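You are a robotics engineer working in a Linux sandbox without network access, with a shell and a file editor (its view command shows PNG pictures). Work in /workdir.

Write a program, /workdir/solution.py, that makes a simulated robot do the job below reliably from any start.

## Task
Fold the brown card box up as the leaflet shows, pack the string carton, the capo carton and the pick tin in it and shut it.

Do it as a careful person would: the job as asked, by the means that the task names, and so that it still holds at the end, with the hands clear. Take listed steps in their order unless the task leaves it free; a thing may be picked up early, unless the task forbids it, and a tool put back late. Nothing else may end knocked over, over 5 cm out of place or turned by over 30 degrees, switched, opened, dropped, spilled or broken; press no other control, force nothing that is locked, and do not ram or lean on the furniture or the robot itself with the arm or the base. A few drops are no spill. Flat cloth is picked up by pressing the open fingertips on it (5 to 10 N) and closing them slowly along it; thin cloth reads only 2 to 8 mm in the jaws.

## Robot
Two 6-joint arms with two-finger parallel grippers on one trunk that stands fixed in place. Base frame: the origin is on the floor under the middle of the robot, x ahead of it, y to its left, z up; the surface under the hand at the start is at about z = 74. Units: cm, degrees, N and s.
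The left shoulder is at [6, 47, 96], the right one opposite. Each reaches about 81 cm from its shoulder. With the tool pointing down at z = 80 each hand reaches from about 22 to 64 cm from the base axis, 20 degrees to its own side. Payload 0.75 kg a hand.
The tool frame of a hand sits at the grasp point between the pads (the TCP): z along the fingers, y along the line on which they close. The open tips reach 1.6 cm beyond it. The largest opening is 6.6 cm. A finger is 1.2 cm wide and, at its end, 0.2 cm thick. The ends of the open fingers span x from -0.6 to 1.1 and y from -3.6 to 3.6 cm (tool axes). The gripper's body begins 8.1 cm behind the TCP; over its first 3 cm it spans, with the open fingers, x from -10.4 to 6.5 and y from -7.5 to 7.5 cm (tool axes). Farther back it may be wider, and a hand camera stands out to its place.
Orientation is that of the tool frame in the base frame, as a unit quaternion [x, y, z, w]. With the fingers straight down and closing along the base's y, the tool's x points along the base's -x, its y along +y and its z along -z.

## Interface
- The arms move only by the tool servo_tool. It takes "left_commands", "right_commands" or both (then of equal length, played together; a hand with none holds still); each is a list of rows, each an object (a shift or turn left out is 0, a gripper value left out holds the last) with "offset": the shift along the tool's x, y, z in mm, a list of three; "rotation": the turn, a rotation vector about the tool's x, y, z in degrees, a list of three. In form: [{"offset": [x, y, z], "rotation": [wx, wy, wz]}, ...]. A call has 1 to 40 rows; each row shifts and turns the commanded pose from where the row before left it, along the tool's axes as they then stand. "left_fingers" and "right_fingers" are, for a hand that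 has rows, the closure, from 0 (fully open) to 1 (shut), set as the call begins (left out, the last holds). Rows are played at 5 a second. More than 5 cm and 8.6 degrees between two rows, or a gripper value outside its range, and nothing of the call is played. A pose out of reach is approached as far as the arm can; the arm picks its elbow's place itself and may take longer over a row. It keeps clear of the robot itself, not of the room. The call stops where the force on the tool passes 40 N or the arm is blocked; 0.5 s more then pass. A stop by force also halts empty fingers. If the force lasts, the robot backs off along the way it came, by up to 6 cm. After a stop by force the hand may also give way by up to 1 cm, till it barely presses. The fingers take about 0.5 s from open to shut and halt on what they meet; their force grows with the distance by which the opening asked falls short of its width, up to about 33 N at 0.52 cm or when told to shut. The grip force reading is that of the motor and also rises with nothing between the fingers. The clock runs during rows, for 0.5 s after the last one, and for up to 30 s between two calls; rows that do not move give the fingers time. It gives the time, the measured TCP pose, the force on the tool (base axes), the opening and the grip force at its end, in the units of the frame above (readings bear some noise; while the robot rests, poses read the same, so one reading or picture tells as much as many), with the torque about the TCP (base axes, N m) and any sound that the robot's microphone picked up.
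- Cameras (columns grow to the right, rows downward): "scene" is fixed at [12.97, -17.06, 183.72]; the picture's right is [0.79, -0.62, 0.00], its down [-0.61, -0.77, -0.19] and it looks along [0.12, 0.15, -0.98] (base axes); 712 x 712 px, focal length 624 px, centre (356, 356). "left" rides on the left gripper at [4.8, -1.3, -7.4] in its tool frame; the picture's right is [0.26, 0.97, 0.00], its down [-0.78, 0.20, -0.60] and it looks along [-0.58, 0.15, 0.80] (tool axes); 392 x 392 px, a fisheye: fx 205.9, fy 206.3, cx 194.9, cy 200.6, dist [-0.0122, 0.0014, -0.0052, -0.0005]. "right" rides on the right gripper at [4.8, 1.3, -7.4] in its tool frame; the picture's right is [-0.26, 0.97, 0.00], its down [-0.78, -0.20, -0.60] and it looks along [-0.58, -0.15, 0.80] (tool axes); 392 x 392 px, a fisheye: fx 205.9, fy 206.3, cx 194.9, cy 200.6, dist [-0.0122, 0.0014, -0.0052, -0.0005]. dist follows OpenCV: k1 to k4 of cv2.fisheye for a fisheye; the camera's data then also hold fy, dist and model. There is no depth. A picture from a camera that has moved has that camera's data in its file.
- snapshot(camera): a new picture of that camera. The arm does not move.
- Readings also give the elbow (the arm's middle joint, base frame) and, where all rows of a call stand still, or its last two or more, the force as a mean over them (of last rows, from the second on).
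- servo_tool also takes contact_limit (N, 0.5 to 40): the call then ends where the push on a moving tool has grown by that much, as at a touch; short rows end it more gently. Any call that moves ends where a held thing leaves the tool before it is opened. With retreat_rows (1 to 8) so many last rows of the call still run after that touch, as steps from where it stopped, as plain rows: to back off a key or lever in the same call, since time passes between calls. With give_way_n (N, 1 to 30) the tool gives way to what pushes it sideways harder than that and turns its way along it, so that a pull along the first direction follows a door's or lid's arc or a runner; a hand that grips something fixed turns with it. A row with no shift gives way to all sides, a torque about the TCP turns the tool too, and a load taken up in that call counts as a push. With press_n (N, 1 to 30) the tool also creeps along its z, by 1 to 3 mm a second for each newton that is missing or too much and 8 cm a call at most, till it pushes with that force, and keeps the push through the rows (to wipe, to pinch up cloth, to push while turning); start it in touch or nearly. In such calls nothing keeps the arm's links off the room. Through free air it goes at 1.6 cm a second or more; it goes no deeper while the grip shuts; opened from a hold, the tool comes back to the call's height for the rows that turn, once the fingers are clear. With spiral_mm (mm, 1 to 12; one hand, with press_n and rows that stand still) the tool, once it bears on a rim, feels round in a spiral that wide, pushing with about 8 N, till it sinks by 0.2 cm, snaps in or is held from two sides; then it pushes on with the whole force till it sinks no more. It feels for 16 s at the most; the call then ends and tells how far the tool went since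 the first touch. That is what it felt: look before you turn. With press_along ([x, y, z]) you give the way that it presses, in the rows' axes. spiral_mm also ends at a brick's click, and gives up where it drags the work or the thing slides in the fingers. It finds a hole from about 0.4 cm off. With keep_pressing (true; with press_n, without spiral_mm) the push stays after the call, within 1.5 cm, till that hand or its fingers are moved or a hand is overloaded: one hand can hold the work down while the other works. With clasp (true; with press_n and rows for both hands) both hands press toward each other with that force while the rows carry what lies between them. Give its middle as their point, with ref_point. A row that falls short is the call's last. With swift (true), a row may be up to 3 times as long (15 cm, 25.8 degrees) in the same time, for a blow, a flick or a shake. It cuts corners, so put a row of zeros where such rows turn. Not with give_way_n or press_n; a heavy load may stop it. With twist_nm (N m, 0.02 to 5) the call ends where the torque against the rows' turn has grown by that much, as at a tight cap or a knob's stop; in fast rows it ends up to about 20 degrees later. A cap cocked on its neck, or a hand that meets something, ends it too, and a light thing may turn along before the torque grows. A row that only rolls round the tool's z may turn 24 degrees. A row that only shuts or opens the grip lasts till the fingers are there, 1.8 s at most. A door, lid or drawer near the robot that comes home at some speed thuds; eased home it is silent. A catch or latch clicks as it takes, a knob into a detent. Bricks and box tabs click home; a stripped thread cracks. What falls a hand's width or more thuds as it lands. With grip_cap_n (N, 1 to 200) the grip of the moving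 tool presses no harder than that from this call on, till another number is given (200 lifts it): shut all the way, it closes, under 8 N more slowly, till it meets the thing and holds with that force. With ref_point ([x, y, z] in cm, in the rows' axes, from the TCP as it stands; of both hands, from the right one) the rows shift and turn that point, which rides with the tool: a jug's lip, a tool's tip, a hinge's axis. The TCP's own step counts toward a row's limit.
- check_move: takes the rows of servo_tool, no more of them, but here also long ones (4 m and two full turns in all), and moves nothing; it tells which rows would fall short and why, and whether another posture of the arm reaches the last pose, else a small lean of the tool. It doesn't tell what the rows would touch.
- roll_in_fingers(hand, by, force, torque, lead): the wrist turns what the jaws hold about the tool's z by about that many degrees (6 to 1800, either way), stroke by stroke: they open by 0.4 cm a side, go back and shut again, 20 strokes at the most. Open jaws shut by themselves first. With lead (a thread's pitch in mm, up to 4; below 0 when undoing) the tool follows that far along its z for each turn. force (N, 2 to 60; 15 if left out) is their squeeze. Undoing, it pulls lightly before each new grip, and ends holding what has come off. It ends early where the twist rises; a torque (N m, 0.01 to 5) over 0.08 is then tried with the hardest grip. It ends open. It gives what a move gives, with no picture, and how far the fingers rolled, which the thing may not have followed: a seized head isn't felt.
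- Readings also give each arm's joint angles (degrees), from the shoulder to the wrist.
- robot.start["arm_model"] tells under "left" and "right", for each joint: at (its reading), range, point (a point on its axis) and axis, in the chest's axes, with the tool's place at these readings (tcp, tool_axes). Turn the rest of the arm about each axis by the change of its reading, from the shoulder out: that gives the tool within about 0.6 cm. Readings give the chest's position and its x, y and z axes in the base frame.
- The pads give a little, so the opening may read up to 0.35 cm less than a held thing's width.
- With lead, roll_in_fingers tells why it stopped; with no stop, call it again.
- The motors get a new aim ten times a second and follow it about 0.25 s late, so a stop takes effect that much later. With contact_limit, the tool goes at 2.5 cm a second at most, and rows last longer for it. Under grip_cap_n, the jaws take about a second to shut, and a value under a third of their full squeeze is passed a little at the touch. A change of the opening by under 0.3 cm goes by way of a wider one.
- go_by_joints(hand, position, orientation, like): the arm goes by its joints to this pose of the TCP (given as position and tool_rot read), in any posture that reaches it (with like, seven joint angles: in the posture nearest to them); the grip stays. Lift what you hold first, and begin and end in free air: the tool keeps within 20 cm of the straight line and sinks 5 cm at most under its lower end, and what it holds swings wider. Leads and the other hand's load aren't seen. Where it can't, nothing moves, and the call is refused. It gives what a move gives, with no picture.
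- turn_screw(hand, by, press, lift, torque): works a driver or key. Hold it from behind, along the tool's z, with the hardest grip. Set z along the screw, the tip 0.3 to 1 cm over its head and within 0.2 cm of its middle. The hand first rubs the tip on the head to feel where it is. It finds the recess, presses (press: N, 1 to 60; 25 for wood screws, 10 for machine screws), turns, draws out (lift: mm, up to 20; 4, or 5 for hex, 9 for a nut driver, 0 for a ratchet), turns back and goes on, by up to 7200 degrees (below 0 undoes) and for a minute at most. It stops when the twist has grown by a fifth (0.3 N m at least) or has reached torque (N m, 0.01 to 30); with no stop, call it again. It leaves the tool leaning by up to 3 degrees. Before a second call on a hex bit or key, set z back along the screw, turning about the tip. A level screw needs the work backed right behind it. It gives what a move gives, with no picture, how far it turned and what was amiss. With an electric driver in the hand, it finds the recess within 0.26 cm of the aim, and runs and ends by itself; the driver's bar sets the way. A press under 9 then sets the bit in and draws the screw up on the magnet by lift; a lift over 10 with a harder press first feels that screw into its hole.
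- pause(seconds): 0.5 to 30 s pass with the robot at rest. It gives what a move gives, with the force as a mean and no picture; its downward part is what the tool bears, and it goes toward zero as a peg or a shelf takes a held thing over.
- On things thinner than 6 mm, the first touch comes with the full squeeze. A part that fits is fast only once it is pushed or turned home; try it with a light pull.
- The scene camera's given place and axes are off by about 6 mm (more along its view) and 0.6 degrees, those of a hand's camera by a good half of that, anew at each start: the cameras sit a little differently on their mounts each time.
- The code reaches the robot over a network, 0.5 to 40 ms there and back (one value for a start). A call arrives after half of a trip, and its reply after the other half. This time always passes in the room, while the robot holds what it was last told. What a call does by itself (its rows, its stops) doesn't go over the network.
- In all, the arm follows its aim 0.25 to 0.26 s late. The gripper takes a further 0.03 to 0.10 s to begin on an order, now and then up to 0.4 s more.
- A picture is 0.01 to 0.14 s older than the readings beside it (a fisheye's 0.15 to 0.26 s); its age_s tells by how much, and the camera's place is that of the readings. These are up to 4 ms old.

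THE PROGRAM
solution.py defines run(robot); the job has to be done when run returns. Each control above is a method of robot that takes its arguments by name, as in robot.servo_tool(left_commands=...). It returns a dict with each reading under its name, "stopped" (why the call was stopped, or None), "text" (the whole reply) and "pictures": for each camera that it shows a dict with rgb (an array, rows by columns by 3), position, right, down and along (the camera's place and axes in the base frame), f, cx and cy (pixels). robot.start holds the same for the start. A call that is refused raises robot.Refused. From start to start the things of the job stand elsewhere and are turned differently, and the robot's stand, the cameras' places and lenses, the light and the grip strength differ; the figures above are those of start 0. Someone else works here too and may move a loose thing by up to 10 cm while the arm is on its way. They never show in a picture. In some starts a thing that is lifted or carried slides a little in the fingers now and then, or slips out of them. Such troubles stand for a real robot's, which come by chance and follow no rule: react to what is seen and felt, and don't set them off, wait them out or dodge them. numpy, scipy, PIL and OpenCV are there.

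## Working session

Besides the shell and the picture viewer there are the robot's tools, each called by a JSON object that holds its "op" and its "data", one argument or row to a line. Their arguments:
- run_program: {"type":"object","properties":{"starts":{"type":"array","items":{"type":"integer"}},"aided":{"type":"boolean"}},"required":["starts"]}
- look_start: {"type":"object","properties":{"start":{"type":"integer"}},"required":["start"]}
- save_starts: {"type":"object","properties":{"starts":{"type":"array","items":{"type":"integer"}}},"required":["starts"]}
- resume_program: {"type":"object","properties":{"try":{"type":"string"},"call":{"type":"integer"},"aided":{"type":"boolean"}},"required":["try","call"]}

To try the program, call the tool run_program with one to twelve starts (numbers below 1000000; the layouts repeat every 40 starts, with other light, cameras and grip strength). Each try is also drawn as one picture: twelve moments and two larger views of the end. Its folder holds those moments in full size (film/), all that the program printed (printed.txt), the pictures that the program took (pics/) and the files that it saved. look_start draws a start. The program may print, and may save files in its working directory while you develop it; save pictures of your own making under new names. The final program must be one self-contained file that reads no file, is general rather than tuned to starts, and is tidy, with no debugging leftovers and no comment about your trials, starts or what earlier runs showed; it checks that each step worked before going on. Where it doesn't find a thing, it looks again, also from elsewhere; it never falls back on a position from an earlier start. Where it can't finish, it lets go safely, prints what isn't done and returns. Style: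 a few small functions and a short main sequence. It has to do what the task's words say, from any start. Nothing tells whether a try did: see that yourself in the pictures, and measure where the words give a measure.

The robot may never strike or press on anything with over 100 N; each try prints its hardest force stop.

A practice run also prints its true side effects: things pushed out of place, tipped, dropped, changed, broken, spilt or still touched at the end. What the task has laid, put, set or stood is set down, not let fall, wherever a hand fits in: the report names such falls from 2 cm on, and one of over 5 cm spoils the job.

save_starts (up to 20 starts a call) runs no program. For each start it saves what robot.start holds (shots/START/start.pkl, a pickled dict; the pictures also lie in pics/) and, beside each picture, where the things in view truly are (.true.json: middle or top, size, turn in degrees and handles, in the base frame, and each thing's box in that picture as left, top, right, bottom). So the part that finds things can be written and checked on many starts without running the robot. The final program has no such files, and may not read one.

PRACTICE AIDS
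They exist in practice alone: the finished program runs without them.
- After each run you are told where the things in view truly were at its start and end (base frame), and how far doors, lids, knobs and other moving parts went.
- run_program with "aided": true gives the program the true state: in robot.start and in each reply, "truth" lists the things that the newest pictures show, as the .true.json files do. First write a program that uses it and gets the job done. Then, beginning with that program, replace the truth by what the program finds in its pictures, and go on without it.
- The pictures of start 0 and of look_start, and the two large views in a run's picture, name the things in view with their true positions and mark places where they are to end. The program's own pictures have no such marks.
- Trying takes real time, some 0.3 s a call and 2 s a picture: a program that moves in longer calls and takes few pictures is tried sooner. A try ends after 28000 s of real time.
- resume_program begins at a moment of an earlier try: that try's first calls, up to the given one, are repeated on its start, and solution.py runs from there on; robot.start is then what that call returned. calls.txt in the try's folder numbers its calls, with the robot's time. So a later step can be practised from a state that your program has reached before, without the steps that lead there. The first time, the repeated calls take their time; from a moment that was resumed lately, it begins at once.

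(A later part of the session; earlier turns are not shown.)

{"op": "run_program", "data": {
  "starts": [22,34,25,13,1,5,9,17],
  "aided": true
}}

```text
start 22: the program ran to its end; ended at 1498 s after 744 calls; force stops 3, the hardest at 40 N; side effects: capo carton was let fall 4 cm into its place; picture: runs/082_start22/film.png
truly, at the start (base frame, cm): brown card box middle [36.0, -4.5, 74.1], turned 143.0 degrees; string carton middle [40.4, -41.7, 74.8], turned -69.0 degrees; brown card box inside top [35.9, -4.6, 74.3], turned 143.0 degrees; capo carton middle [54.6, -21.8, 74.8], turned 167.0 degrees; pick tin middle [36.2, 32.9, 74.8], turned -113.0 degrees; brown card box inner wall middle [46.4, 9.3, 74.1], turned to -0.0 degrees (shut 90.0, open 0.0); brown card box right front ear middle [33.0, 11.9, 74.1], turned to -0.0 degrees (shut 90.0, open 0.0); brown card box wall top middle [44.6, 7.0, 74.1], turned to -0.0 degrees (shut 90.0, open 0.0); brown card box front wall middle [42.8, 4.6, 74.1], turned to -0.0 degrees (shut 90.0, open 0.0); brown card box right side middle [26.2, 2.9, 74.1], turned to 0.0 degrees (shut 90.0, open 0.0); brown card box left lid wing middle [31.5, -29.2, 74.1], turned to 0.0 degrees (shut 90.0, open 0.0); brown card box left back ear middle [39.1, -20.9, 74.1], turned to 0.0 degrees (shut 90.0, open 0.0); brown card box left front ear middle [52.6, -2.9, 74.1], turned to -0.0 degrees (shut 90.0, open 0.0); brown card box lid middle [22.7, -22.1, 74.1], turned to -0.0 degrees (shut 90.0, open 0.0); brown card box back wall middle [29.2, -13.5, 74.1], turned to -0.0 degrees (shut 90.0, open 0.0); brown card box left side middle [45.8, -11.9, 74.1], turned to 0.0 degrees (shut 90.0, open 0.0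)
truly, at the end (base frame, cm): brown card box middle [47.9, -17.9, 74.2], turned -172.0 degrees; string carton middle [44.7, -20.8, 75.2], turned 98.0 degrees; brown card box inside top [47.9, -18.1, 74.3], turned -172.0 degrees; capo carton middle [56.8, -45.2, 75.1], turned 8.0 degrees; pick tin middle [36.2, 32.9, 74.8], turned -113.0 degrees; brown card box right side middle [38.3, -19.4, 76.8], turned to 88.8 degrees (shut 90.0, open 0.0); brown card box right back ear middle [42.4, -27.2, 76.9], turned to 89.8 degrees (shut 90.0, open 0.0); brown card box right lid wing middle [40.7, -41.7, 75.7], turned to 48.4 degrees (shut 90.0, open 0.0); brown card box wall top middle [46.6, -9.7, 79.5], turned to 79.2 degrees (shut 90.0, open 0.0); brown card box back wall middle [49.5, -29.1, 74.2], turned to -0.0 degrees (shut 90.0, open 0.0); brown card box inner wall middle [46.7, -10.1, 77.0], turned to 99.8 degrees (shut 90.0, open 0.0); brown card box front wall middle [46.6, -9.4, 76.8], turned to 89.6 degrees (shut 90.0, open 0.0); brown card box left back ear middle [55.8, -25.2, 76.9], turned to 88.6 degrees (shut 90.0, open 0.0); brown card box lid middle [51.1, -39.8, 74.1], turned to 0.0 degrees (shut 90.0, open 0.0); brown card box left side middle [57.5, -16.5, 76.8], turned to 88.8 degrees (shut 90.0, open 0.0); brown card box left lid wing middle [60.4, -38.8, 76.2], turned to 88.2 degrees (shut 90.0, open 0.0)
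truly, parts that move: brown card box inner wall turns from 90 (shut) to 0 (open) degrees: -0 at the start, -0.5 to 126.2 on the way, 99.8 at the end; brown card box right front ear turns from 90 (shut) to 0 (open) degrees: -0 at the start, -65.4 to 152 on the way, 89.6 at the end; brown card box wall top turns from 90 (shut) to 0 (open) degrees: -0 at the start, -0.4 to 82.1 on the way, 79.2 at the end; brown card box front wall turns from 90 (shut) to 0 (open) degrees: -0 at the start, -1.4 to 90.8 on the way, 89.6 at the end; brown card box right side turns from 90 (shut) to 0 (open) degrees: 0 at the start, 0 to 156.6 on the way, 88.8 at the end; brown card box left lid wing turns from 90 (shut) to 0 (open) degrees: 0 at the start, 0 to 165.8 on the way, 88.2 at the end; brown card box left back ear turns from 90 (shut) to 0 (open) degrees: 0 at the start, -28 to 153.1 on the way, 88.6 at the end; brown card box left front ear turns from 90 (shut) to 0 (open) degrees: -0 at the start, -28.1 to 151 on the way, 89.6 at the end

start 34: the program ran to its end; ended at 1409 s after 686 calls; force stops 1, the hardest at 40 N; side effects: none; picture: runs/082_start34/film.png
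truly, at the start (base frame, cm): brown card box middle [45.8, 1.0, 74.1], turned 158.0 degrees; string carton middle [44.8, -37.2, 74.8], turned 16.0 degrees; brown card box inside top [45.8, 0.8, 74.3], turned 158.0 degrees; capo carton middle [37.6, -51.5, 74.8], turned 73.0 degrees; pick tin middle [35.6, 36.2, 74.8], turned 34.0 degrees; brown card box left lid wing middle [47.9, -24.0, 74.1], turned to 0.0 degrees (shut 90.0, open 0.0); brown card box lid middle [37.6, -19.5, 74.1], turned to 0.0 degrees (shut 90.0, open 0.0); brown card box lid flap middle [33.7, -29.1, 74.1], turned to 0.0 degrees (shut 90.0, open 0.0); brown card box right side middle [34.4, 5.6, 74.1], turned to 0.0 degrees (shut 90.0, open 0.0); brown card box right front ear middle [38.6, 16.0, 74.1], turned to -0.0 degrees (shut 90.0, open 0.0); brown card box left back ear middle [53.0, -14.0, 74.1], turned to 0.0 degrees (shut 90.0, open 0.0); brown card box back wall middle [41.6, -9.5, 74.1], turned to -0.0 degrees (shut 90.0, open 0.0); brown card box right back ear middle [30.2, -4.8, 74.1], turned to 0.0 degrees (shut 90.0, open 0.0); brown card box right lid wing middle [27.0, -15.6, 74.1], turned to 0.0 degrees (shut 90.0, open 0.0); brown card box front wall middle [50.1, 11.5, 74.1], turned to -0.0 degrees (shut 90.0, open 0.0); brown card box wall top middle [51.2, 14.3, 74.1], turned to -0.0 degrees (shut 90.0, open 0.0)
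truly, at the end (base frame, cm): brown card box middle [38.1, 2.1, 74.1], turned -175.0 degrees; brown card box inside top [38.1, 1.9, 74.3], turned -175.0 degrees; brown card box wall top middle [37.3, 10.4, 79.5], turned to 78.2 degrees (shut 90.0, open 0.0); brown card box front wall middle [37.3, 10.7, 76.8], turned to 89.6 degrees (shut 90.0, open 0.0); brown card box inner wall middle [37.3, 10.0, 77.0], turned to 100.9 degrees (shut 90.0, open 0.0); brown card box lid flap middle [37.4, 9.6, 77.0], turned to 86.7 degrees (shut 90.0, open 0.0); brown card box right back ear middle [32.1, -6.9, 76.8], turned to 89.6 degrees (shut 90.0, open 0.0); brown card box back wall middle [38.9, -6.7, 76.8], turned to 87.7 degrees (shut 90.0, open 0.0); brown card box lid middle [38.1, 1.4, 79.3], turned to 93.1 degrees (shut 90.0, open 0.0); brown card box right lid wing middle [29.0, 0.8, 77.3], turned to 90.6 degrees (shut 90.0, open 0.0); brown card box right side middle [28.4, 1.2, 76.8], turned to 89.5 degrees (shut 90.0, open 0.0); brown card box left side middle [47.7, 3.0, 76.8], turned to 89.5 degrees (shut 90.0, open 0.0)
truly, parts that move: brown card box left lid wing turns from 90 (shut) to 0 (open) degrees: 0 at the start, 0 to 160.6 on the way, 94.1 at the end; brown card box lid turns from 90 (shut) to 0 (open) degrees: 0 at the start, -1 to 93.1 on the way, 93.1 at the end; brown card box lid flap turns from 90 (shut) to 0 (open) degrees: 0 at the start, 0 to 122.5 on the way, 86.7 at the end; brown card box right side turns from 90 (shut) to 0 (open) degrees: 0 at the start, 0 to 149.8 on the way, 89.5 at the end; brown card box right front ear turns from 90 (shut) to 0 (open) degrees: -0 at the start, -40.6 to 152 on the way, 89.6 at the end; brown card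 box left back ear turns from 90 (shut) to 0 (open) degrees: 0 at the start, -26.7 to 153.2 on the way, 89.5 at the end; brown card box back wall turns from 90 (shut) to 0 (open) degrees: -0 at the start, -1.7 to 90.5 on the way, 87.7 at the end; brown card box right back ear turns from 90 (shut) to 0 (open) degrees: 0 at the start, -40.5 to 155.7 on the way, 89.6 at the end

start 25: the program ran to its end; ended at 1835 s after 992 calls; force stops 1, the hardest at 40 N; side effects: none; picture: runs/082_start25/film.png
truly, at the start (base frame, cm): brown card box middle [33.7, 2.7, 74.1], turned -3.0 degrees; string carton middle [33.0, -28.5, 74.8], turned -39.0 degrees; brown card box inside top [33.7, 2.8, 74.3], turned -3.0 degrees; capo carton middle [52.5, -23.6, 74.8], turned -113.0 degrees; pick tin middle [29.6, 43.8, 74.8], turned 123.0 degrees; brown card box wall top middle [32.9, -11.6, 74.1], turned to -0.0 degrees (shut 90.0, open 0.0); brown card box inner wall middle [32.7, -14.6, 74.1], turned to -0.0 degrees (shut 90.0, open 0.0); brown card box front wall middle [33.0, -8.6, 74.1], turned to -0.0 degrees (shut 90.0, open 0.0); brown card box back wall middle [34.4, 14.0, 74.1], turned to -0.0 degrees (shut 90.0, open 0.0); brown card box right front ear middle [45.3, -9.3, 74.1], turned to -0.0 degrees (shut 90.0, open 0.0); brown card box left front ear middle [20.8, -7.9, 74.1], turned to -0.0 degrees (shut 90.0, open 0.0); brown card box left back ear middle [22.1, 14.6, 74.1], turned to 0.0 degrees (shut 90.0, open 0.0); brown card box lid middle [35.0, 24.8, 74.1], turned to 0.0 degrees (shut 90.0, open 0.0); brown card box right back ear middle [46.6, 13.2, 74.1], turned to 0.0 degrees (shut 90.0, open 0.0); brown card box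 left side middle [21.4, 3.4, 74.1], turned to 0.0 degrees (shut 90.0, open 0.0); brown card box right side middle [46.0, 1.9, 74.1], turned to 0.0 degrees (shut 90.0, open 0.0)
truly, at the end (base frame, cm): brown card box middle [37.4, -0.3, 74.1], turned -5.0 degrees; string carton middle [32.0, -12.0, 77.7], turned 85.0 degrees; brown card box inside top [37.4, -0.2, 74.3], turned -5.0 degrees; capo carton middle [54.9, -43.3, 74.8], turned -89.0 degrees; pick tin middle [29.6, 43.8, 74.8], turned 123.0 degrees; brown card box left lid wing middle [30.4, 22.9, 76.2], turned to 95.4 degrees (shut 90.0, open 0.0); brown card box lid flap middle [40.2, 30.8, 76.1], turned to 64.4 degrees (shut 90.0, open 0.0); brown card box wall top middle [36.6, -8.6, 79.5], turned to 80.5 degrees (shut 90.0, open 0.0); brown card box lid middle [39.4, 21.7, 74.1], turned to -0.0 degrees (shut 90.0, open 0.0); brown card box left front ear middle [29.9, -8.0, 76.9], turned to 89.6 degrees (shut 90.0, open 0.0); brown card box left back ear middle [31.4, 8.6, 76.9], turned to 89.3 degrees (shut 90.0, open 0.0); brown card box front wall middle [36.6, -9.0, 76.8], turned to 89.5 degrees (shut 90.0, open 0.0); brown card box inner wall middle [36.6, -8.3, 77.0], turned to 98.6 degrees (shut 90.0, open 0.0); brown card box right lid wing middle [48.3, 21.2, 76.2], turned to 96.5 degrees (shut 90.0, open 0.0); brown card box back wall middle [38.4, 11.0, 74.1], turned to 0.0 degrees (shut 90.0, open 0.0); brown card box right back ear middle [44.9, 7.4, 76.9], turned to 89.8 degrees (shut 90.0, open 0.0)
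truly, parts that move: brown card box wall top turns from 90 (shut) to 0 (open) degrees: -0 at the start, -0.6 to 83.1 on the way, 80.5 at the end; brown card box inner wall turns from 90 (shut) to 0 (open) degrees: -0 at the start, -0 to 125.5 on the way, 98.6 at the end; brown card box front wall turns from 90 (shut) to 0 (open) degrees: -0 at the start, -1.1 to 90.8 on the way, 89.5 at the end; brown card box back wall turns from 90 (shut) to 0 (open) degrees: -0 at the start, -1.9 to 0.2 on the way, 0 at the end; brown card box right front ear turns from 90 (shut) to 0 (open) degrees: -0 at the start, -27.9 to 151.3 on the way, 89.6 at the end; brown card box left front ear turns from 90 (shut) to 0 (open) degrees: -0 at the start, -43.9 to 151.7 on the way, 89.6 at the end; brown card box left back ear turns from 90 (shut) to 0 (open) degrees: 0 at the start, -43.8 to 155.5 on the way, 89.3 at the end; brown card box lid turns from 90 (shut) to 0 (open) degrees: 0 at the start, -0.2 to 1.4 on the way, -0 at the end

start 13: the program ran to its end; ended at 1330 s after 643 calls; force stops 0; side effects: none; picture: runs/082_start13/film.png
truly, at the start (base frame, cm): brown card box middle [33.8, 1.0, 74.1], turned 178.0 degrees; string carton middle [34.3, -49.1, 74.8], turned 157.0 degrees; brown card box inside top [33.8, 0.8, 74.3], turned 178.0 degrees; capo carton middle [60.5, -40.9, 74.8], turned -138.0 degrees; pick tin middle [40.4, 28.0, 74.8], turned 102.0 degrees; brown card box front wall middle [34.3, 12.3, 74.1], turned to -0.0 degrees (shut 90.0, open 0.0); brown card box wall top middle [34.4, 15.3, 74.1], turned to -0.0 degrees (shut 90.0, open 0.0); brown card box left side middle [46.1, 0.5, 74.1], turned to 0.0 degrees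 (shut 90.0, open 0.0); brown card box left front ear middle [46.6, 11.7, 74.1], turned to -0.0 degrees (shut 90.0, open 0.0); brown card box inner wall middle [34.6, 18.2, 74.1], turned to -0.0 degrees (shut 90.0, open 0.0); brown card box right side middle [21.5, 1.5, 74.1], turned to 0.0 degrees (shut 90.0, open 0.0); brown card box right front ear middle [22.0, 12.8, 74.1], turned to -0.0 degrees (shut 90.0, open 0.0); brown card box back wall middle [33.3, -10.3, 74.1], turned to -0.0 degrees (shut 90.0, open 0.0); brown card box lid middle [32.8, -21.1, 74.1], turned to 0.0 degrees (shut 90.0, open 0.0); leaflet middle [61.1, -4.8, 87.3], turned -93.0 degrees; brown card box left back ear middle [45.6, -10.8, 74.1], turned to 0.0 degrees (shut 90.0, open 0.0)
truly, at the end (base frame, cm): brown card box middle [38.8, 1.4, 74.1], turned -173.0 degrees; brown card box inside top [38.8, 1.2, 74.3], turned -173.0 degrees; brown card box wall top middle [37.8, 9.6, 79.5], turned to 79.4 degrees (shut 90.0, open 0.0); brown card box front wall middle [37.7, 10.0, 76.8], turned to 89.6 degrees (shut 90.0, open 0.0); brown card box inner wall middle [37.8, 9.3, 77.0], turned to 99.7 degrees (shut 90.0, open 0.0); brown card box right back ear middle [33.1, -7.7, 76.8], turned to 89.9 degrees (shut 90.0, open 0.0); brown card box lid flap middle [37.9, 8.8, 76.8], turned to 86.1 degrees (shut 90.0, open 0.0); brown card box back wall middle [39.8, -7.3, 76.8], turned to 87.7 degrees (shut 90.0, open 0.0); brown card box lid middle [38.9, 0.7, 79.2], turned to 93.7 degrees (shut 90.0, open 0.0); brown card box right lid wing middle [29.7, -0.2, 77.2], turned to 90.5 degrees (shut 90.0, open 0.0); brown card box right side middle [29.2, 0.2, 76.8], turned to 89.7 degrees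 (shut 90.0, open 0.0); brown card box left side middle [48.4, 2.5, 76.8], turned to 89.7 degrees (shut 90.0, open 0.0); leaflet middle [62.0, -4.4, 87.3], turned -93.0 degrees
truly, parts that move: brown card box front wall turns from 90 (shut) to 0 (open) degrees: -0 at the start, -0.2 to 90.6 on the way, 89.6 at the end; brown card box wall top turns from 90 (shut) to 0 (open) degrees: -0 at the start, -0.3 to 82 on the way, 79.4 at the end; brown card box left side turns from 90 (shut) to 0 (open) degrees: 0 at the start, 0 to 147 on the way, 89.7 at the end; brown card box left front ear turns from 90 (shut) to 0 (open) degrees: -0 at the start, -28 to 151.3 on the way, 89.6 at the end; brown card box inner wall turns from 90 (shut) to 0 (open) degrees: -0 at the start, -0.1 to 125.6 on the way, 99.7 at the end; brown card box right side turns from 90 (shut) to 0 (open) degrees: 0 at the start, 0 to 152.4 on the way, 89.7 at the end; brown card box right front ear turns from 90 (shut) to 0 (open) degrees: -0 at the start, -49.9 to 152 on the way, 89.6 at the end; brown card box back wall turns from 90 (shut) to 0 (open) degrees: -0 at the start, -1.7 to 90.6 on the way, 87.7 at the end

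start 1: the program ran to its end; ended at 1316 s after 709 calls; force stops 0; side effects: string carton was let fall 4 cm into its place; picture: runs/082_start1/film.png
truly, at the start (base frame, cm): brown card box middle [41.7, 3.3, 74.1], turned 157.0 degrees; string carton middle [35.3, -41.7, 74.8], turned 155.0 degrees; brown card box inside top [41.7, 3.2, 74.3], turned 157.0 degrees; capo carton middle [63.2, -30.3, 74.8], turned -77.0 degrees; pick tin middle [44.2, 36.2, 74.8], turned -19.0 degrees; brown card box lid flap middle [29.2, -26.6, 74.1], turned to 0.0 degrees (shut 90.0, open 0.0); brown card box lid middle [33.2, -17.1, 74.1], turned to 0.0 degrees (shut 90.0, open 0.0); brown card box left lid wing middle [43.4, -21.7, 74.1], turned to 0.0 degrees (shut 90.0, open 0.0); brown card box right side middle [30.4, 8.1, 74.1], turned to 0.0 degrees (shut 90.0, open 0.0); brown card box right lid wing middle [22.7, -13.0, 74.1], turned to 0.0 degrees (shut 90.0, open 0.0); brown card box back wall middle [37.4, -7.1, 74.1], turned to -0.0 degrees (shut 90.0, open 0.0); brown card box right back ear middle [26.0, -2.3, 74.1], turned to 0.0 degrees (shut 90.0, open 0.0); brown card box left back ear middle [48.7, -11.8, 74.1], turned to 0.0 degrees (shut 90.0, open 0.0); brown card box right front ear middle [34.8, 18.5, 74.1], turned to -0.0 degrees (shut 90.0, open 0.0); brown card box front wall middle [46.1, 13.8, 74.1], turned to -0.0 degrees (shut 90.0, open 0.0); brown card box wall top middle [47.3, 16.5, 74.1], turned to -0.0 degrees (shut 90.0, open 0.0)
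truly, at the end (base frame, cm): brown card box middle [38.0, 1.2, 74.2], turned -173.0 degrees; string carton middle [35.5, -17.6, 76.8], turned -117.0 degrees; brown card box inside top [38.0, 1.1, 74.3], turned -173.0 degrees; capo carton middle [63.2, -30.3, 74.8], turned -77.0 degrees; pick tin middle [38.5, 41.4, 74.8], turned -138.0 degrees; brown card box right lid wing middle [31.4, -22.2, 76.2], turned to 85.7 degrees (shut 90.0, open 0.0); brown card box lid flap middle [41.7, -29.7, 76.2], turned to 65.1 degrees (shut 90.0, open 0.0); brown card box wall top middle [37.0, 9.5, 79.5], turned to 78.8 degrees (shut 90.0, open 0.0); brown card box lid middle [40.6, -20.7, 74.1], turned to 0.0 degrees (shut 90.0, open 0.0); brown card box right front ear middle [30.3, 8.7, 76.9], turned to 89.6 degrees (shut 90.0, open 0.0); brown card box right back ear middle [32.3, -7.9, 76.9], turned to 88.9 degrees (shut 90.0, open 0.0); brown card box front wall middle [36.9, 9.8, 76.8], turned to 89.6 degrees (shut 90.0, open 0.0); brown card box inner wall middle [37.0, 9.1, 77.0], turned to 100.3 degrees (shut 90.0, open 0.0); brown card box left lid wing middle [49.6, -20.0, 76.2], turned to 94.8 degrees (shut 90.0, open 0.0); brown card box back wall middle [39.3, -10.0, 74.1], turned to -0.0 degrees (shut 90.0, open 0.0); brown card box left back ear middle [45.7, -6.2, 76.9], turned to 89.6 degrees (shut 90.0, open 0.0)
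truly, parts that move: brown card box lid flap turns from 90 (shut) to 0 (open) degrees: 0 at the start, 0 to 113.3 on the way, 65.1 at the end; brown card box lid turns from 90 (shut) to 0 (open) degrees: 0 at the start, -0.2 to 0.3 on the way, 0 at the end; brown card box left lid wing turns from 90 (shut) to 0 (open) degrees: 0 at the start, 0 to 161.5 on the way, 94.8 at the end; brown card box right side turns from 90 (shut) to 0 (open) degrees: 0 at the start, 0 to 149.4 on the way, 88.7 at the end; brown card box right lid wing turns from 90 (shut) to 0 (open) degrees: 0 at the start, 0 to 160.2 on the way, 85.7 at the end; brown card box back wall turns from 90 (shut) to 0 (open) degrees: -0 at the start, -1.7 to 0.2 on the way, -0 at the end; brown card box right back ear turns from 90 (shut) to 0 (open) degrees: 0 at the start, -39.1 to 155.2 on the way, 88.9 at the end; brown card box left back ear turns from 90 (shut) to 0 (open) degrees: 0 at the start, -30.9 to 153.8 on the way, 89.6 at the end

start 5: the program ran to its end; ended at 1371 s after 662 calls; force stops 0; side effects: none; picture: runs/082_start5/film.png
truly, at the start (base frame, cm): brown card box middle [33.6, 4.2, 74.1], turned 158.0 degrees; string carton middle [34.1, -38.1, 74.8], turned -65.0 degrees; brown card box inside top [33.5, 4.1, 74.3], turned 158.0 degrees; capo carton middle [47.9, -42.6, 74.8], turned -146.0 degrees; pick tin middle [24.9, 46.1, 74.8], turned 103.0 degrees; brown card box front wall middle [37.8, 14.7, 74.1], turned to -0.0 degrees (shut 90.0, open 0.0); brown card box wall top middle [38.9, 17.5, 74.1], turned to -0.0 degrees (shut 90.0, open 0.0); brown card box right side middle [22.2, 8.8, 74.1], turned to 0.0 degrees (shut 90.0, open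 0.0); brown card box inner wall middle [40.0, 20.2, 74.1], turned to -0.0 degrees (shut 90.0, open 0.0); brown card box right front ear middle [26.4, 19.3, 74.1], turned to -0.0 degrees (shut 90.0, open 0.0); brown card box left side middle [45.0, -0.4, 74.1], turned to 0.0 degrees (shut 90.0, open 0.0); brown card box left front ear middle [49.2, 10.0, 74.1], turned to -0.0 degrees (shut 90.0, open 0.0); brown card box back wall middle [29.3, -6.3, 74.1], turned to -0.0 degrees (shut 90.0, open 0.0); brown card box right back ear middle [18.0, -1.6, 74.1], turned to 0.0 degrees (shut 90.0, open 0.0); brown card box left lid wing middle [35.6, -20.8, 74.1], turned to 0.0 degrees (shut 90.0, open 0.0); brown card box left back ear middle [40.8, -10.8, 74.1], turned to 0.0 degrees (shut 90.0, open 0.0)
truly, at the end (base frame, cm): brown card box middle [38.2, 2.2, 74.1], turned -174.0 degrees; brown card box inside top [38.2, 2.0, 74.3], turned -174.0 degrees; brown card box wall top middle [37.3, 10.5, 79.5], turned to 78.8 degrees (shut 90.0, open 0.0); brown card box front wall middle [37.3, 10.8, 76.8], turned to 89.6 degrees (shut 90.0, open 0.0); brown card box inner wall middle [37.4, 10.1, 77.0], turned to 100.3 degrees (shut 90.0, open 0.0); brown card box lid flap middle [37.4, 9.7, 77.0], turned to 86.7 degrees (shut 90.0, open 0.0); brown card box right back ear middle [32.4, -6.8, 76.8], turned to 90.1 degrees (shut 90.0, open 0.0); brown card box back wall middle [39.1, -6.5, 76.8], turned to 87.7 degrees (shut 90.0, open 0.0); brown card box lid middle [38.3, 1.5, 79.3], turned to 93.1 degrees (shut 90.0, open 0.0); brown card box right lid wing middle [29.1, 0.8, 77.3], turned to 90.4 degrees (shut 90.0, open 0.0); brown card box right side middle [28.6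, 1.2, 76.8], turned to 89.6 degrees (shut 90.0, open 0.0); brown card box left side middle [47.8, 3.2, 76.8], turned to 89.6 degrees (shut 90.0, open 0.0)
truly, parts that move: brown card box front wall turns from 90 (shut) to 0 (open) degrees: -0 at the start, -0.3 to 91 on the way, 89.6 at the end; brown card box wall top turns from 90 (shut) to 0 (open) degrees: -0 at the start, -0.4 to 81.4 on the way, 78.8 at the end; brown card box right side turns from 90 (shut) to 0 (open) degrees: 0 at the start, 0 to 155.2 on the way, 89.6 at the end; brown card box inner wall turns from 90 (shut) to 0 (open) degrees: -0 at the start, -0.5 to 125.7 on the way, 100.3 at the end; brown card box right front ear turns from 90 (shut) to 0 (open) degrees: -0 at the start, -60.7 to 151.9 on the way, 89.6 at the end; brown card box left side turns from 90 (shut) to 0 (open) degrees: 0 at the start, 0 to 147.3 on the way, 89.6 at the end; brown card box left front ear turns from 90 (shut) to 0 (open) degrees: -0 at the start, -29.2 to 152.6 on the way, 89.6 at the end; brown card box back wall turns from 90 (shut) to 0 (open) degrees: -0 at the start, -2.2 to 90.6 on the way, 87.7 at the end

start 9: the program ran to its end; ended at 1417 s after 689 calls; force stops 0; side effects: none; picture: runs/082_start9/film.png
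truly, at the start (base frame, cm): brown card box middle [39.1, 4.2, 74.1], turned 165.0 degrees; string carton middle [38.8, -42.3, 74.8], turned 120.0 degrees; brown card box inside top [39.0, 4.1, 74.3], turned 165.0 degrees; capo carton middle [50.7, -30.0, 74.8], turned 107.0 degrees; pick tin middle [46.1, 31.6, 74.8], turned 162.0 degrees; brown card box lid middle [33.5, -17.2, 74.1], turned to 0.0 degrees (shut 90.0, open 0.0); brown card box left lid wing middle [44.3, -20.4, 74.1], turned to 0.0 degrees (shut 90.0, open 0.0); brown card box right side middle [27.2, 7.3, 74.1], turned to 0.0 degrees (shut 90.0, open 0.0); brown card box lid flap middle [30.9, -27.2, 74.1], turned to 0.0 degrees (shut 90.0, open 0.0); brown card box front wall middle [41.9, 15.2, 74.1], turned to -0.0 degrees (shut 90.0, open 0.0); brown card box right front ear middle [30.0, 18.2, 74.1], turned to -0.0 degrees (shut 90.0, open 0.0); brown card box back wall middle [36.2, -6.7, 74.1], turned to -0.0 degrees (shut 90.0, open 0.0); brown card box wall top middle [42.7, 18.1, 74.1], turned to -0.0 degrees (shut 90.0, open 0.0); brown card box left back ear middle [48.2, -9.8, 74.1], turned to 0.0 degrees (shut 90.0, open 0.0); brown card box right lid wing middle [22.5, -14.7, 74.1], turned to 0.0 degrees (shut 90.0, open 0.0); brown card box inner wall middle [43.4, 20.9, 74.1], turned to -0.0 degrees (shut 90.0, open 0.0)
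truly, at the end (base frame, cm): brown card box middle [38.3, 0.9, 74.1], turned -174.0 degrees; brown card box inside top [38.3, 0.8, 74.3], turned -174.0 degrees; brown card box wall top middle [37.4, 9.2, 79.5], turned to 77.8 degrees (shut 90.0, open 0.0); brown card box front wall middle [37.4, 9.6, 76.8], turned to 89.6 degrees (shut 90.0, open 0.0); brown card box right back ear middle [32.4, -8.0, 76.8], turned to 89.9 degrees (shut 90.0, open 0.0); brown card box inner wall middle [37.5, 8.9, 77.0], turned to 101.2 degrees (shut 90.0, open 0.0); brown card box lid flap middle [37.5, 8.4, 76.9], turned to 86.4 degrees (shut 90.0, open 0.0); brown card box back wall middle [39.1, -7.8, 76.8], turned to 87.7 degrees (shut 90.0, open 0.0); brown card box lid middle [38.3, 0.2, 79.3], turned to 93.4 degrees (shut 90.0, open 0.0); brown card box right lid wing middle [29.1, -0.4, 77.2], turned to 89.2 degrees (shut 90.0, open 0.0); brown card box right side middle [28.6, 0.0, 76.8], turned to 89.7 degrees (shut 90.0, open 0.0); brown card box left side middle [47.9, 1.9, 76.8], turned to 89.6 degrees (shut 90.0, open 0.0)
truly, parts that move: brown card box lid turns from 90 (shut) to 0 (open) degrees: 0 at the start, -0.6 to 93.7 on the way, 93.4 at the end; brown card box left lid wing turns from 90 (shut) to 0 (open) degrees: 0 at the start, 0 to 163.2 on the way, 95.2 at the end; brown card box right side turns from 90 (shut) to 0 (open) degrees: 0 at the start, 0 to 149 on the way, 89.7 at the end; brown card box lid flap turns from 90 (shut) to 0 (open) degrees: 0 at the start, 0 to 124.7 on the way, 86.4 at the end; brown card box front wall turns from 90 (shut) to 0 (open) degrees: -0 at the start, -0.3 to 90.9 on the way, 89.6 at the end; brown card box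 right front ear turns from 90 (shut) to 0 (open) degrees: -0 at the start, -37.1 to 152 on the way, 89.6 at the end; brown card box back wall turns from 90 (shut) to 0 (open) degrees: -0 at the start, -1.7 to 90.5 on the way, 87.7 at the end; brown card box wall top turns from 90 (shut) to 0 (open) degrees: -0 at the start, -1.2 to 80.4 on the way, 77.8 at the end

start 17: the program ran to its end; ended at 1415 s after 680 calls; force stops 0; side effects: none; picture: runs/082_start17/film.png
truly, at the start (base frame, cm): brown card box middle [32.7, -3.0, 74.1], turned 166.0 degrees; string carton middle [30.4, -46.6, 74.8], turned -138.0 degrees; brown card box inside top [32.7, -3.2, 74.3], turned 166.0 degrees; capo carton middle [49.8, -31.0, 74.8], turned -31.0 degrees; pick tin middle [29.3, 28.6, 74.8], turned -76.0 degrees; brown card box front wall middle [35.5, 8.0, 74.1], turned to -0.0 degrees (shut 90.0, open 0.0); brown card box wall top middle [36.2, 10.9, 74.1], turned to -0.0 degrees (shut 90.0, open 0.0); brown card box inner wall middle [36.9, 13.7, 74.1], turned to -0.0 degrees (shut 90.0, open 0.0); brown card box left front ear middle [47.4, 4.9, 74.1], turned to -0.0 degrees (shut 90.0, open 0.0); brown card box left side middle [44.7, -6.0, 74.1], turned to 0.0 degrees (shut 90.0, open 0.0); brown card box right front ear middle [23.5, 10.9, 74.1], turned to -0.0 degrees (shut 90.0, open 0.0); brown card box left lid wing middle [38.3, -27.5, 74.1], turned to 0.0 degrees (shut 90.0, open 0.0); brown card box right side middle [20.8, -0.1, 74.1], turned to 0.0 degrees (shut 90.0, open 0.0); brown card box lid flap middle [24.9, -34.5, 74.1], turned to 0.0 degrees (shut 90.0, open 0.0); brown card box lid middle [27.4, -24.5, 74.1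], turned to 0.0 degrees (shut 90.0, open 0.0); brown card box back wall middle [30.0, -14.0, 74.1], turned to -0.0 degrees (shut 90.0, open 0.0)
truly, at the end (base frame, cm): brown card box middle [37.3, 1.2, 74.1], turned -173.0 degrees; brown card box inside top [37.4, 1.0, 74.3], turned -173.0 degrees; brown card box wall top middle [36.3, 9.5, 79.5], turned to 78.0 degrees (shut 90.0, open 0.0); brown card box right back ear middle [31.7, -7.9, 76.8], turned to 89.7 degrees (shut 90.0, open 0.0); brown card box front wall middle [36.3, 9.8, 76.8], turned to 89.6 degrees (shut 90.0, open 0.0); brown card box inner wall middle [36.4, 9.1, 77.0], turned to 101.1 degrees (shut 90.0, open 0.0); brown card box lid flap middle [36.4, 8.6, 77.0], turned to 86.6 degrees (shut 90.0, open 0.0); brown card box back wall middle [38.4, -7.5, 76.8], turned to 87.7 degrees (shut 90.0, open 0.0); brown card box right lid wing middle [28.3, -0.4, 77.3], turned to 90.7 degrees (shut 90.0, open 0.0); brown card box lid middle [37.4, 0.5, 79.3], turned to 93.2 degrees (shut 90.0, open 0.0); brown card box right side middle [27.7, 0.0, 76.8], turned to 89.6 degrees (shut 90.0, open 0.0); brown card box left side middle [46.9, 2.4, 76.8], turned to 89.6 degrees (shut 90.0, open 0.0); leaflet middle [64.4, 4.6, 87.3], turned -91.0 degrees
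truly, parts that move: brown card box front wall turns from 90 (shut) to 0 (open) degrees: -0 at the start, -1.6 to 91.1 on the way, 89.6 at the end; brown card box wall top turns from 90 (shut) to 0 (open) degrees: -0 at the start, -1.3 to 80.6 on the way, 78 at the end; brown card box inner wall turns from 90 (shut) to 0 (open) degrees: -0 at the start, -0 to 125.2 on the way, 101.1 at the end; brown card box left front ear turns from 90 (shut) to 0 (open) degrees: -0 at the start, -27.9 to 150.3 on the way, 89.6 at the end; brown card box left side turns from 90 (shut) to 0 (open) degrees: 0 at the start, 0 to 146.9 on the way, 89.6 at the end; brown card box right front ear turns from 90 (shut) to 0 (open) degrees: -0 at the start, -41.6 to 152.2 on the way, 89.6 at the end; brown card box left lid wing turns from 90 (shut) to 0 (open) degrees: 0 at the start, 0 to 161.7 on the way, 92.7 at the end; brown card box right side turns from 90 (shut) to 0 (open) degrees: 0 at the start, 0 to 150 on the way, 89.6 at the end
```

```bash
cd /workdir && for d in runs/082*; do ./S ${d#runs/} | head -1; grep "DROPPED\|SNAG\|UNFIN\|passed its\|refused\|^END" $d/brief.txt | grep -v "dev drop" | cut -c1-170; done
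```

```text
== runs/082_start1 clicks:1 stri(4.8,18.4,76.8)t90 capo(-21.2,34.3,74.8) pick(-5.3,-39.9,75.0) 
  SNAG 388 Snag("the far wing can't be lifted") ['fold_up:1078', 'prise:1039']
DROPPED string carton 18.4 [ 4.99 18.19  3.46] yaw -127.0 tilt 29
  SNAG 561 Snag("the string carton isn't under the hand") ['pack:1541', 'pack:974', '__enter__:141']
  SNAG 585 Snag("the string carton isn't seen") ['pack:1541', 'pack:967', 'find:819']
  SNAG 608 Snag("the string carton isn't seen") ['pack:1541', 'pack:967', 'find:819']
  SNAG 631 Snag("the string carton isn't seen") ['pack:1541', 'pack:967', 'find:819']
  SNAG 654 Snag("the string carton isn't seen") ['pack:1541', 'pack:967', 'find:819']
  SNAG 677 Snag("the string carton isn't seen") ['pack:1541', 'pack:967', 'find:819']
  SNAG 700 Snag("the string carton isn't seen") ['pack:1541', 'pack:967', 'find:819']
UNFINISHED the string carton isn't seen
END flap=65 fw=95 ns=89 nw=86 nbe=89 fbe=90 nfe=90 front=90 top=79 inner=100 fs=89 ffe=90
== runs/082_start13 clicks:1 stri(3.5,2.6,75.1) capo(-3.6,2.9,75.1) pick(-2.3,-4.3,75.1) 
DROPPED string carton 15.6 [ 4.74 15.35  2.76] yaw -117.0 tilt 23
DROPPED capo carton 20.1 [-2.55 19.99  0.96] yaw -7.0 tilt 0
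DROPPED pick tin 14.7 [ -2.56 -15.01   0.66] yaw 50.0 tilt 0
END front=90 top=79 fs=89 ffe=90 inner=100 ns=90 nfe=90 back=88 lid=94 fbe=90 flap=86 fw=95 nw=90 nbe=90
== runs/082_start17 clicks:1 stri(3.7,2.7,75.3)t1 capo(-3.8,3.1,75.1) pick(-2.4,-4.6,75.2) 
DROPPED string carton 20.5 [ 6.15 22.45  0.96] yaw -74.0 tilt 0
DROPPED capo carton 23.5 [-0.9  23.14  0.96] yaw 178.0 tilt 0
DROPPED pick tin 9.0 [  0.13 -13.17   0.76] yaw -97.0 tilt 0
END front=90 top=78 inner=101 ffe=90 fs=89 nfe=90 fw=93 ns=90 flap=87 lid=93 back=88 fbe=90 nw=91 nbe=90
== runs/082_start22 clicks:1 stri(3.6,2.4,75.2) capo(-5.0,28.2,75.1) pick(4.5,-51.9,74.8) 
  ! 371 stopped in row 13 (right hand): the force on the tool passed its limit at 40 N (the readings are from after the stop); the commanded pose is now the measured one
  SNAG 371 Snag('stopped in row 13 (right hand): the force on the tool passed its limit at 40 N (the readings are from after the stop); the commanded pose is now ['fold_u
DROPPED string carton 15.9 [ 2.42 16.76  0.96] yaw 38.0 tilt 0
DROPPED capo carton 29.0 [-4.34 28.6   0.96] yaw 2.0 tilt 0
  SNAG 567 Snag("the capo carton isn't under the hand") ['pack:1541', 'pack:974', '__enter__:141']
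  SNAG 595 Snag("the capo carton isn't under the hand") ['pack:1541', 'pack:974', '__enter__:141']
  SNAG 624 Snag("the capo carton isn't under the hand") ['pack:1541', 'pack:974', '__enter__:141']
  SNAG 652 Snag("the capo carton isn't under the hand") ['pack:1541', 'pack:974', '__enter__:141']
  SNAG 694 Snag("the capo carton isn't under the hand") ['pack:1541', 'pack:974', '__enter__:141']
  SNAG 722 Snag("the capo carton isn't under the hand") ['pack:1541', 'pack:974', '__enter__:141']
  ! 734 stopped in row 18 (left hand): the force on the tool passed its limit at 40 N (the readings are from after the stop); the commanded pose is now the measured one
  SNAG 734 Snag('stopped in row 18 (left hand): the force on the tool passed its limit at 40 N (the readings are from after the stop); the commanded pose is now  ['pack:1
  ! 736 stopped in row 1 (left hand): the force on the tool passed its limit at 40 N (the readings are from after the stop); the commanded pose is now the measured one
UNFINISHED stopped in row 18 (left hand): the force on the tool passed its limit at 40 N (the readings are from after the stop); the commanded pose is now the measured on
END inner=100 nfe=90 top=79 front=90 ns=89 fw=88 fbe=89 ffe=90 fs=89 flap=33 nw=48 nbe=90
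== runs/082_start25 clicks:1 stri(-4.4,-12.1,77.7)t41 capo(21.2,-41.3,74.9) pick(-11.6,43.3,74.8) 
  SNAG 379 Snag("the far wing can't be lifted") ['fold_up:1078', 'prise:1039']
  SNAG 429 Snag("the far wing can't be lifted") ['fold_up:1078', 'prise:1039']
  SNAG 480 Snag("the far wing can't be lifted") ['fold_up:1078', 'prise:1039']
  SNAG 532 Snag("the far wing can't be lifted") ['fold_up:1078', 'prise:1039']
  SNAG 589 Snag("the far wing can't be lifted") ['fold_up:1078', 'prise:1039']
  SNAG 641 Snag("the far wing can't be lifted") ['fold_up:1078', 'prise:1039']
DROPPED string carton 8.2 [ 5.28 -9.69  4.46] yaw 85.0 tilt 63
  ! 829 stopped in row 1 (right hand): the force on the tool passed its limit at 40 N (the readings are from after the stop); the commanded pose is now the measured one
  SNAG 829 Snag('stopped in row 1 (right hand): the force on the tool passed its limit at 40 N (the readings are from after the stop); the commanded pose is now  ['pack:1
  SNAG 868 Snag("the string carton isn't seen") ['pack:1541', 'pack:967', 'find:819']
  SNAG 891 Snag("the string carton isn't seen") ['pack:1541', 'pack:967', 'find:819']
  SNAG 914 Snag("the string carton isn't seen") ['pack:1541', 'pack:967', 'find:819']
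  SNAG 937 Snag("the string carton isn't seen") ['pack:1541', 'pack:967', 'find:819']
  SNAG 960 Snag("the string carton isn't seen") ['pack:1541', 'pack:967', 'find:819']
  SNAG 983 Snag("the string carton isn't seen") ['pack:1541', 'pack:967', 'find:819']
UNFINISHED the string carton isn't seen
END top=80 inner=99 front=90 ffe=90 nfe=90 nbe=89 fbe=90 ns=89 fs=89 nw=95 flap=64 fw=96
== runs/082_start34 clicks:1 stri(3.3,2.6,75.1)t180 capo(-3.7,3.1,75.1) pick(-2.3,-4.1,75.3) 
  SNAG 58 Snag("the string carton isn't in the hand") ['make_room:938', '__enter__:141', 'carrying:904']
  ! 170 stopped in row 8 (left hand): the force on the tool passed its limit at 40 N (the readings are from after the stop); the commanded pose is now the measured one
  SNAG 170 Snag('stopped in row 8 (left hand): the force on the tool passed its limit at 40 N (the readings are from after the stop); the commanded pose is now t ['fold_u
DROPPED string carton 7.9 [-1.27  9.04  0.96] yaw 94.0 tilt 180
DROPPED capo carton 17.5 [-0.85 18.22  0.96] yaw 88.0 tilt 0
DROPPED pick tin 14.4 [ -2.16 -14.53   0.66] yaw -22.0 tilt 0
END fw=94 lid=93 flap=87 ns=90 nfe=90 fbe=90 back=88 nbe=90 nw=91 front=90 top=78 inner=101 ffe=90 fs=89
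== runs/082_start5 clicks:1 stri(3.6,2.7,75.2) capo(-3.7,3.2,75.1) pick(-2.0,-4.2,75.2) 
DROPPED string carton 19.0 [ 3.96 20.37  0.96] yaw 66.0 tilt 0
DROPPED capo carton 15.4 [-2.4  15.85  0.96] yaw 20.0 tilt 0
DROPPED pick tin 16.5 [ -3.92 -15.83   0.66] yaw 45.0 tilt 0
END front=90 top=79 ns=90 inner=100 nfe=90 fs=89 ffe=90 back=88 nbe=90 fw=95 fbe=90 lid=93 flap=87 nw=90
== runs/082_start9 clicks:1 stri(3.3,2.5,75.1) capo(-3.7,3.1,75.1) pick(-2.4,-4.3,75.2) 
DROPPED string carton 11.3 [ 3.37 11.44  0.96] yaw -135.0 tilt 0
DROPPED capo carton 17.7 [-2.54 16.97  1.06] yaw -150.0 tilt 0
DROPPED pick tin 15.9 [ -2.7  -16.     0.66] yaw -7.0 tilt 0
END lid=93 fw=95 ns=90 flap=86 front=90 nfe=90 back=88 top=78 fbe=90 nw=89 inner=101 nbe=90 ffe=90 fs=89
```

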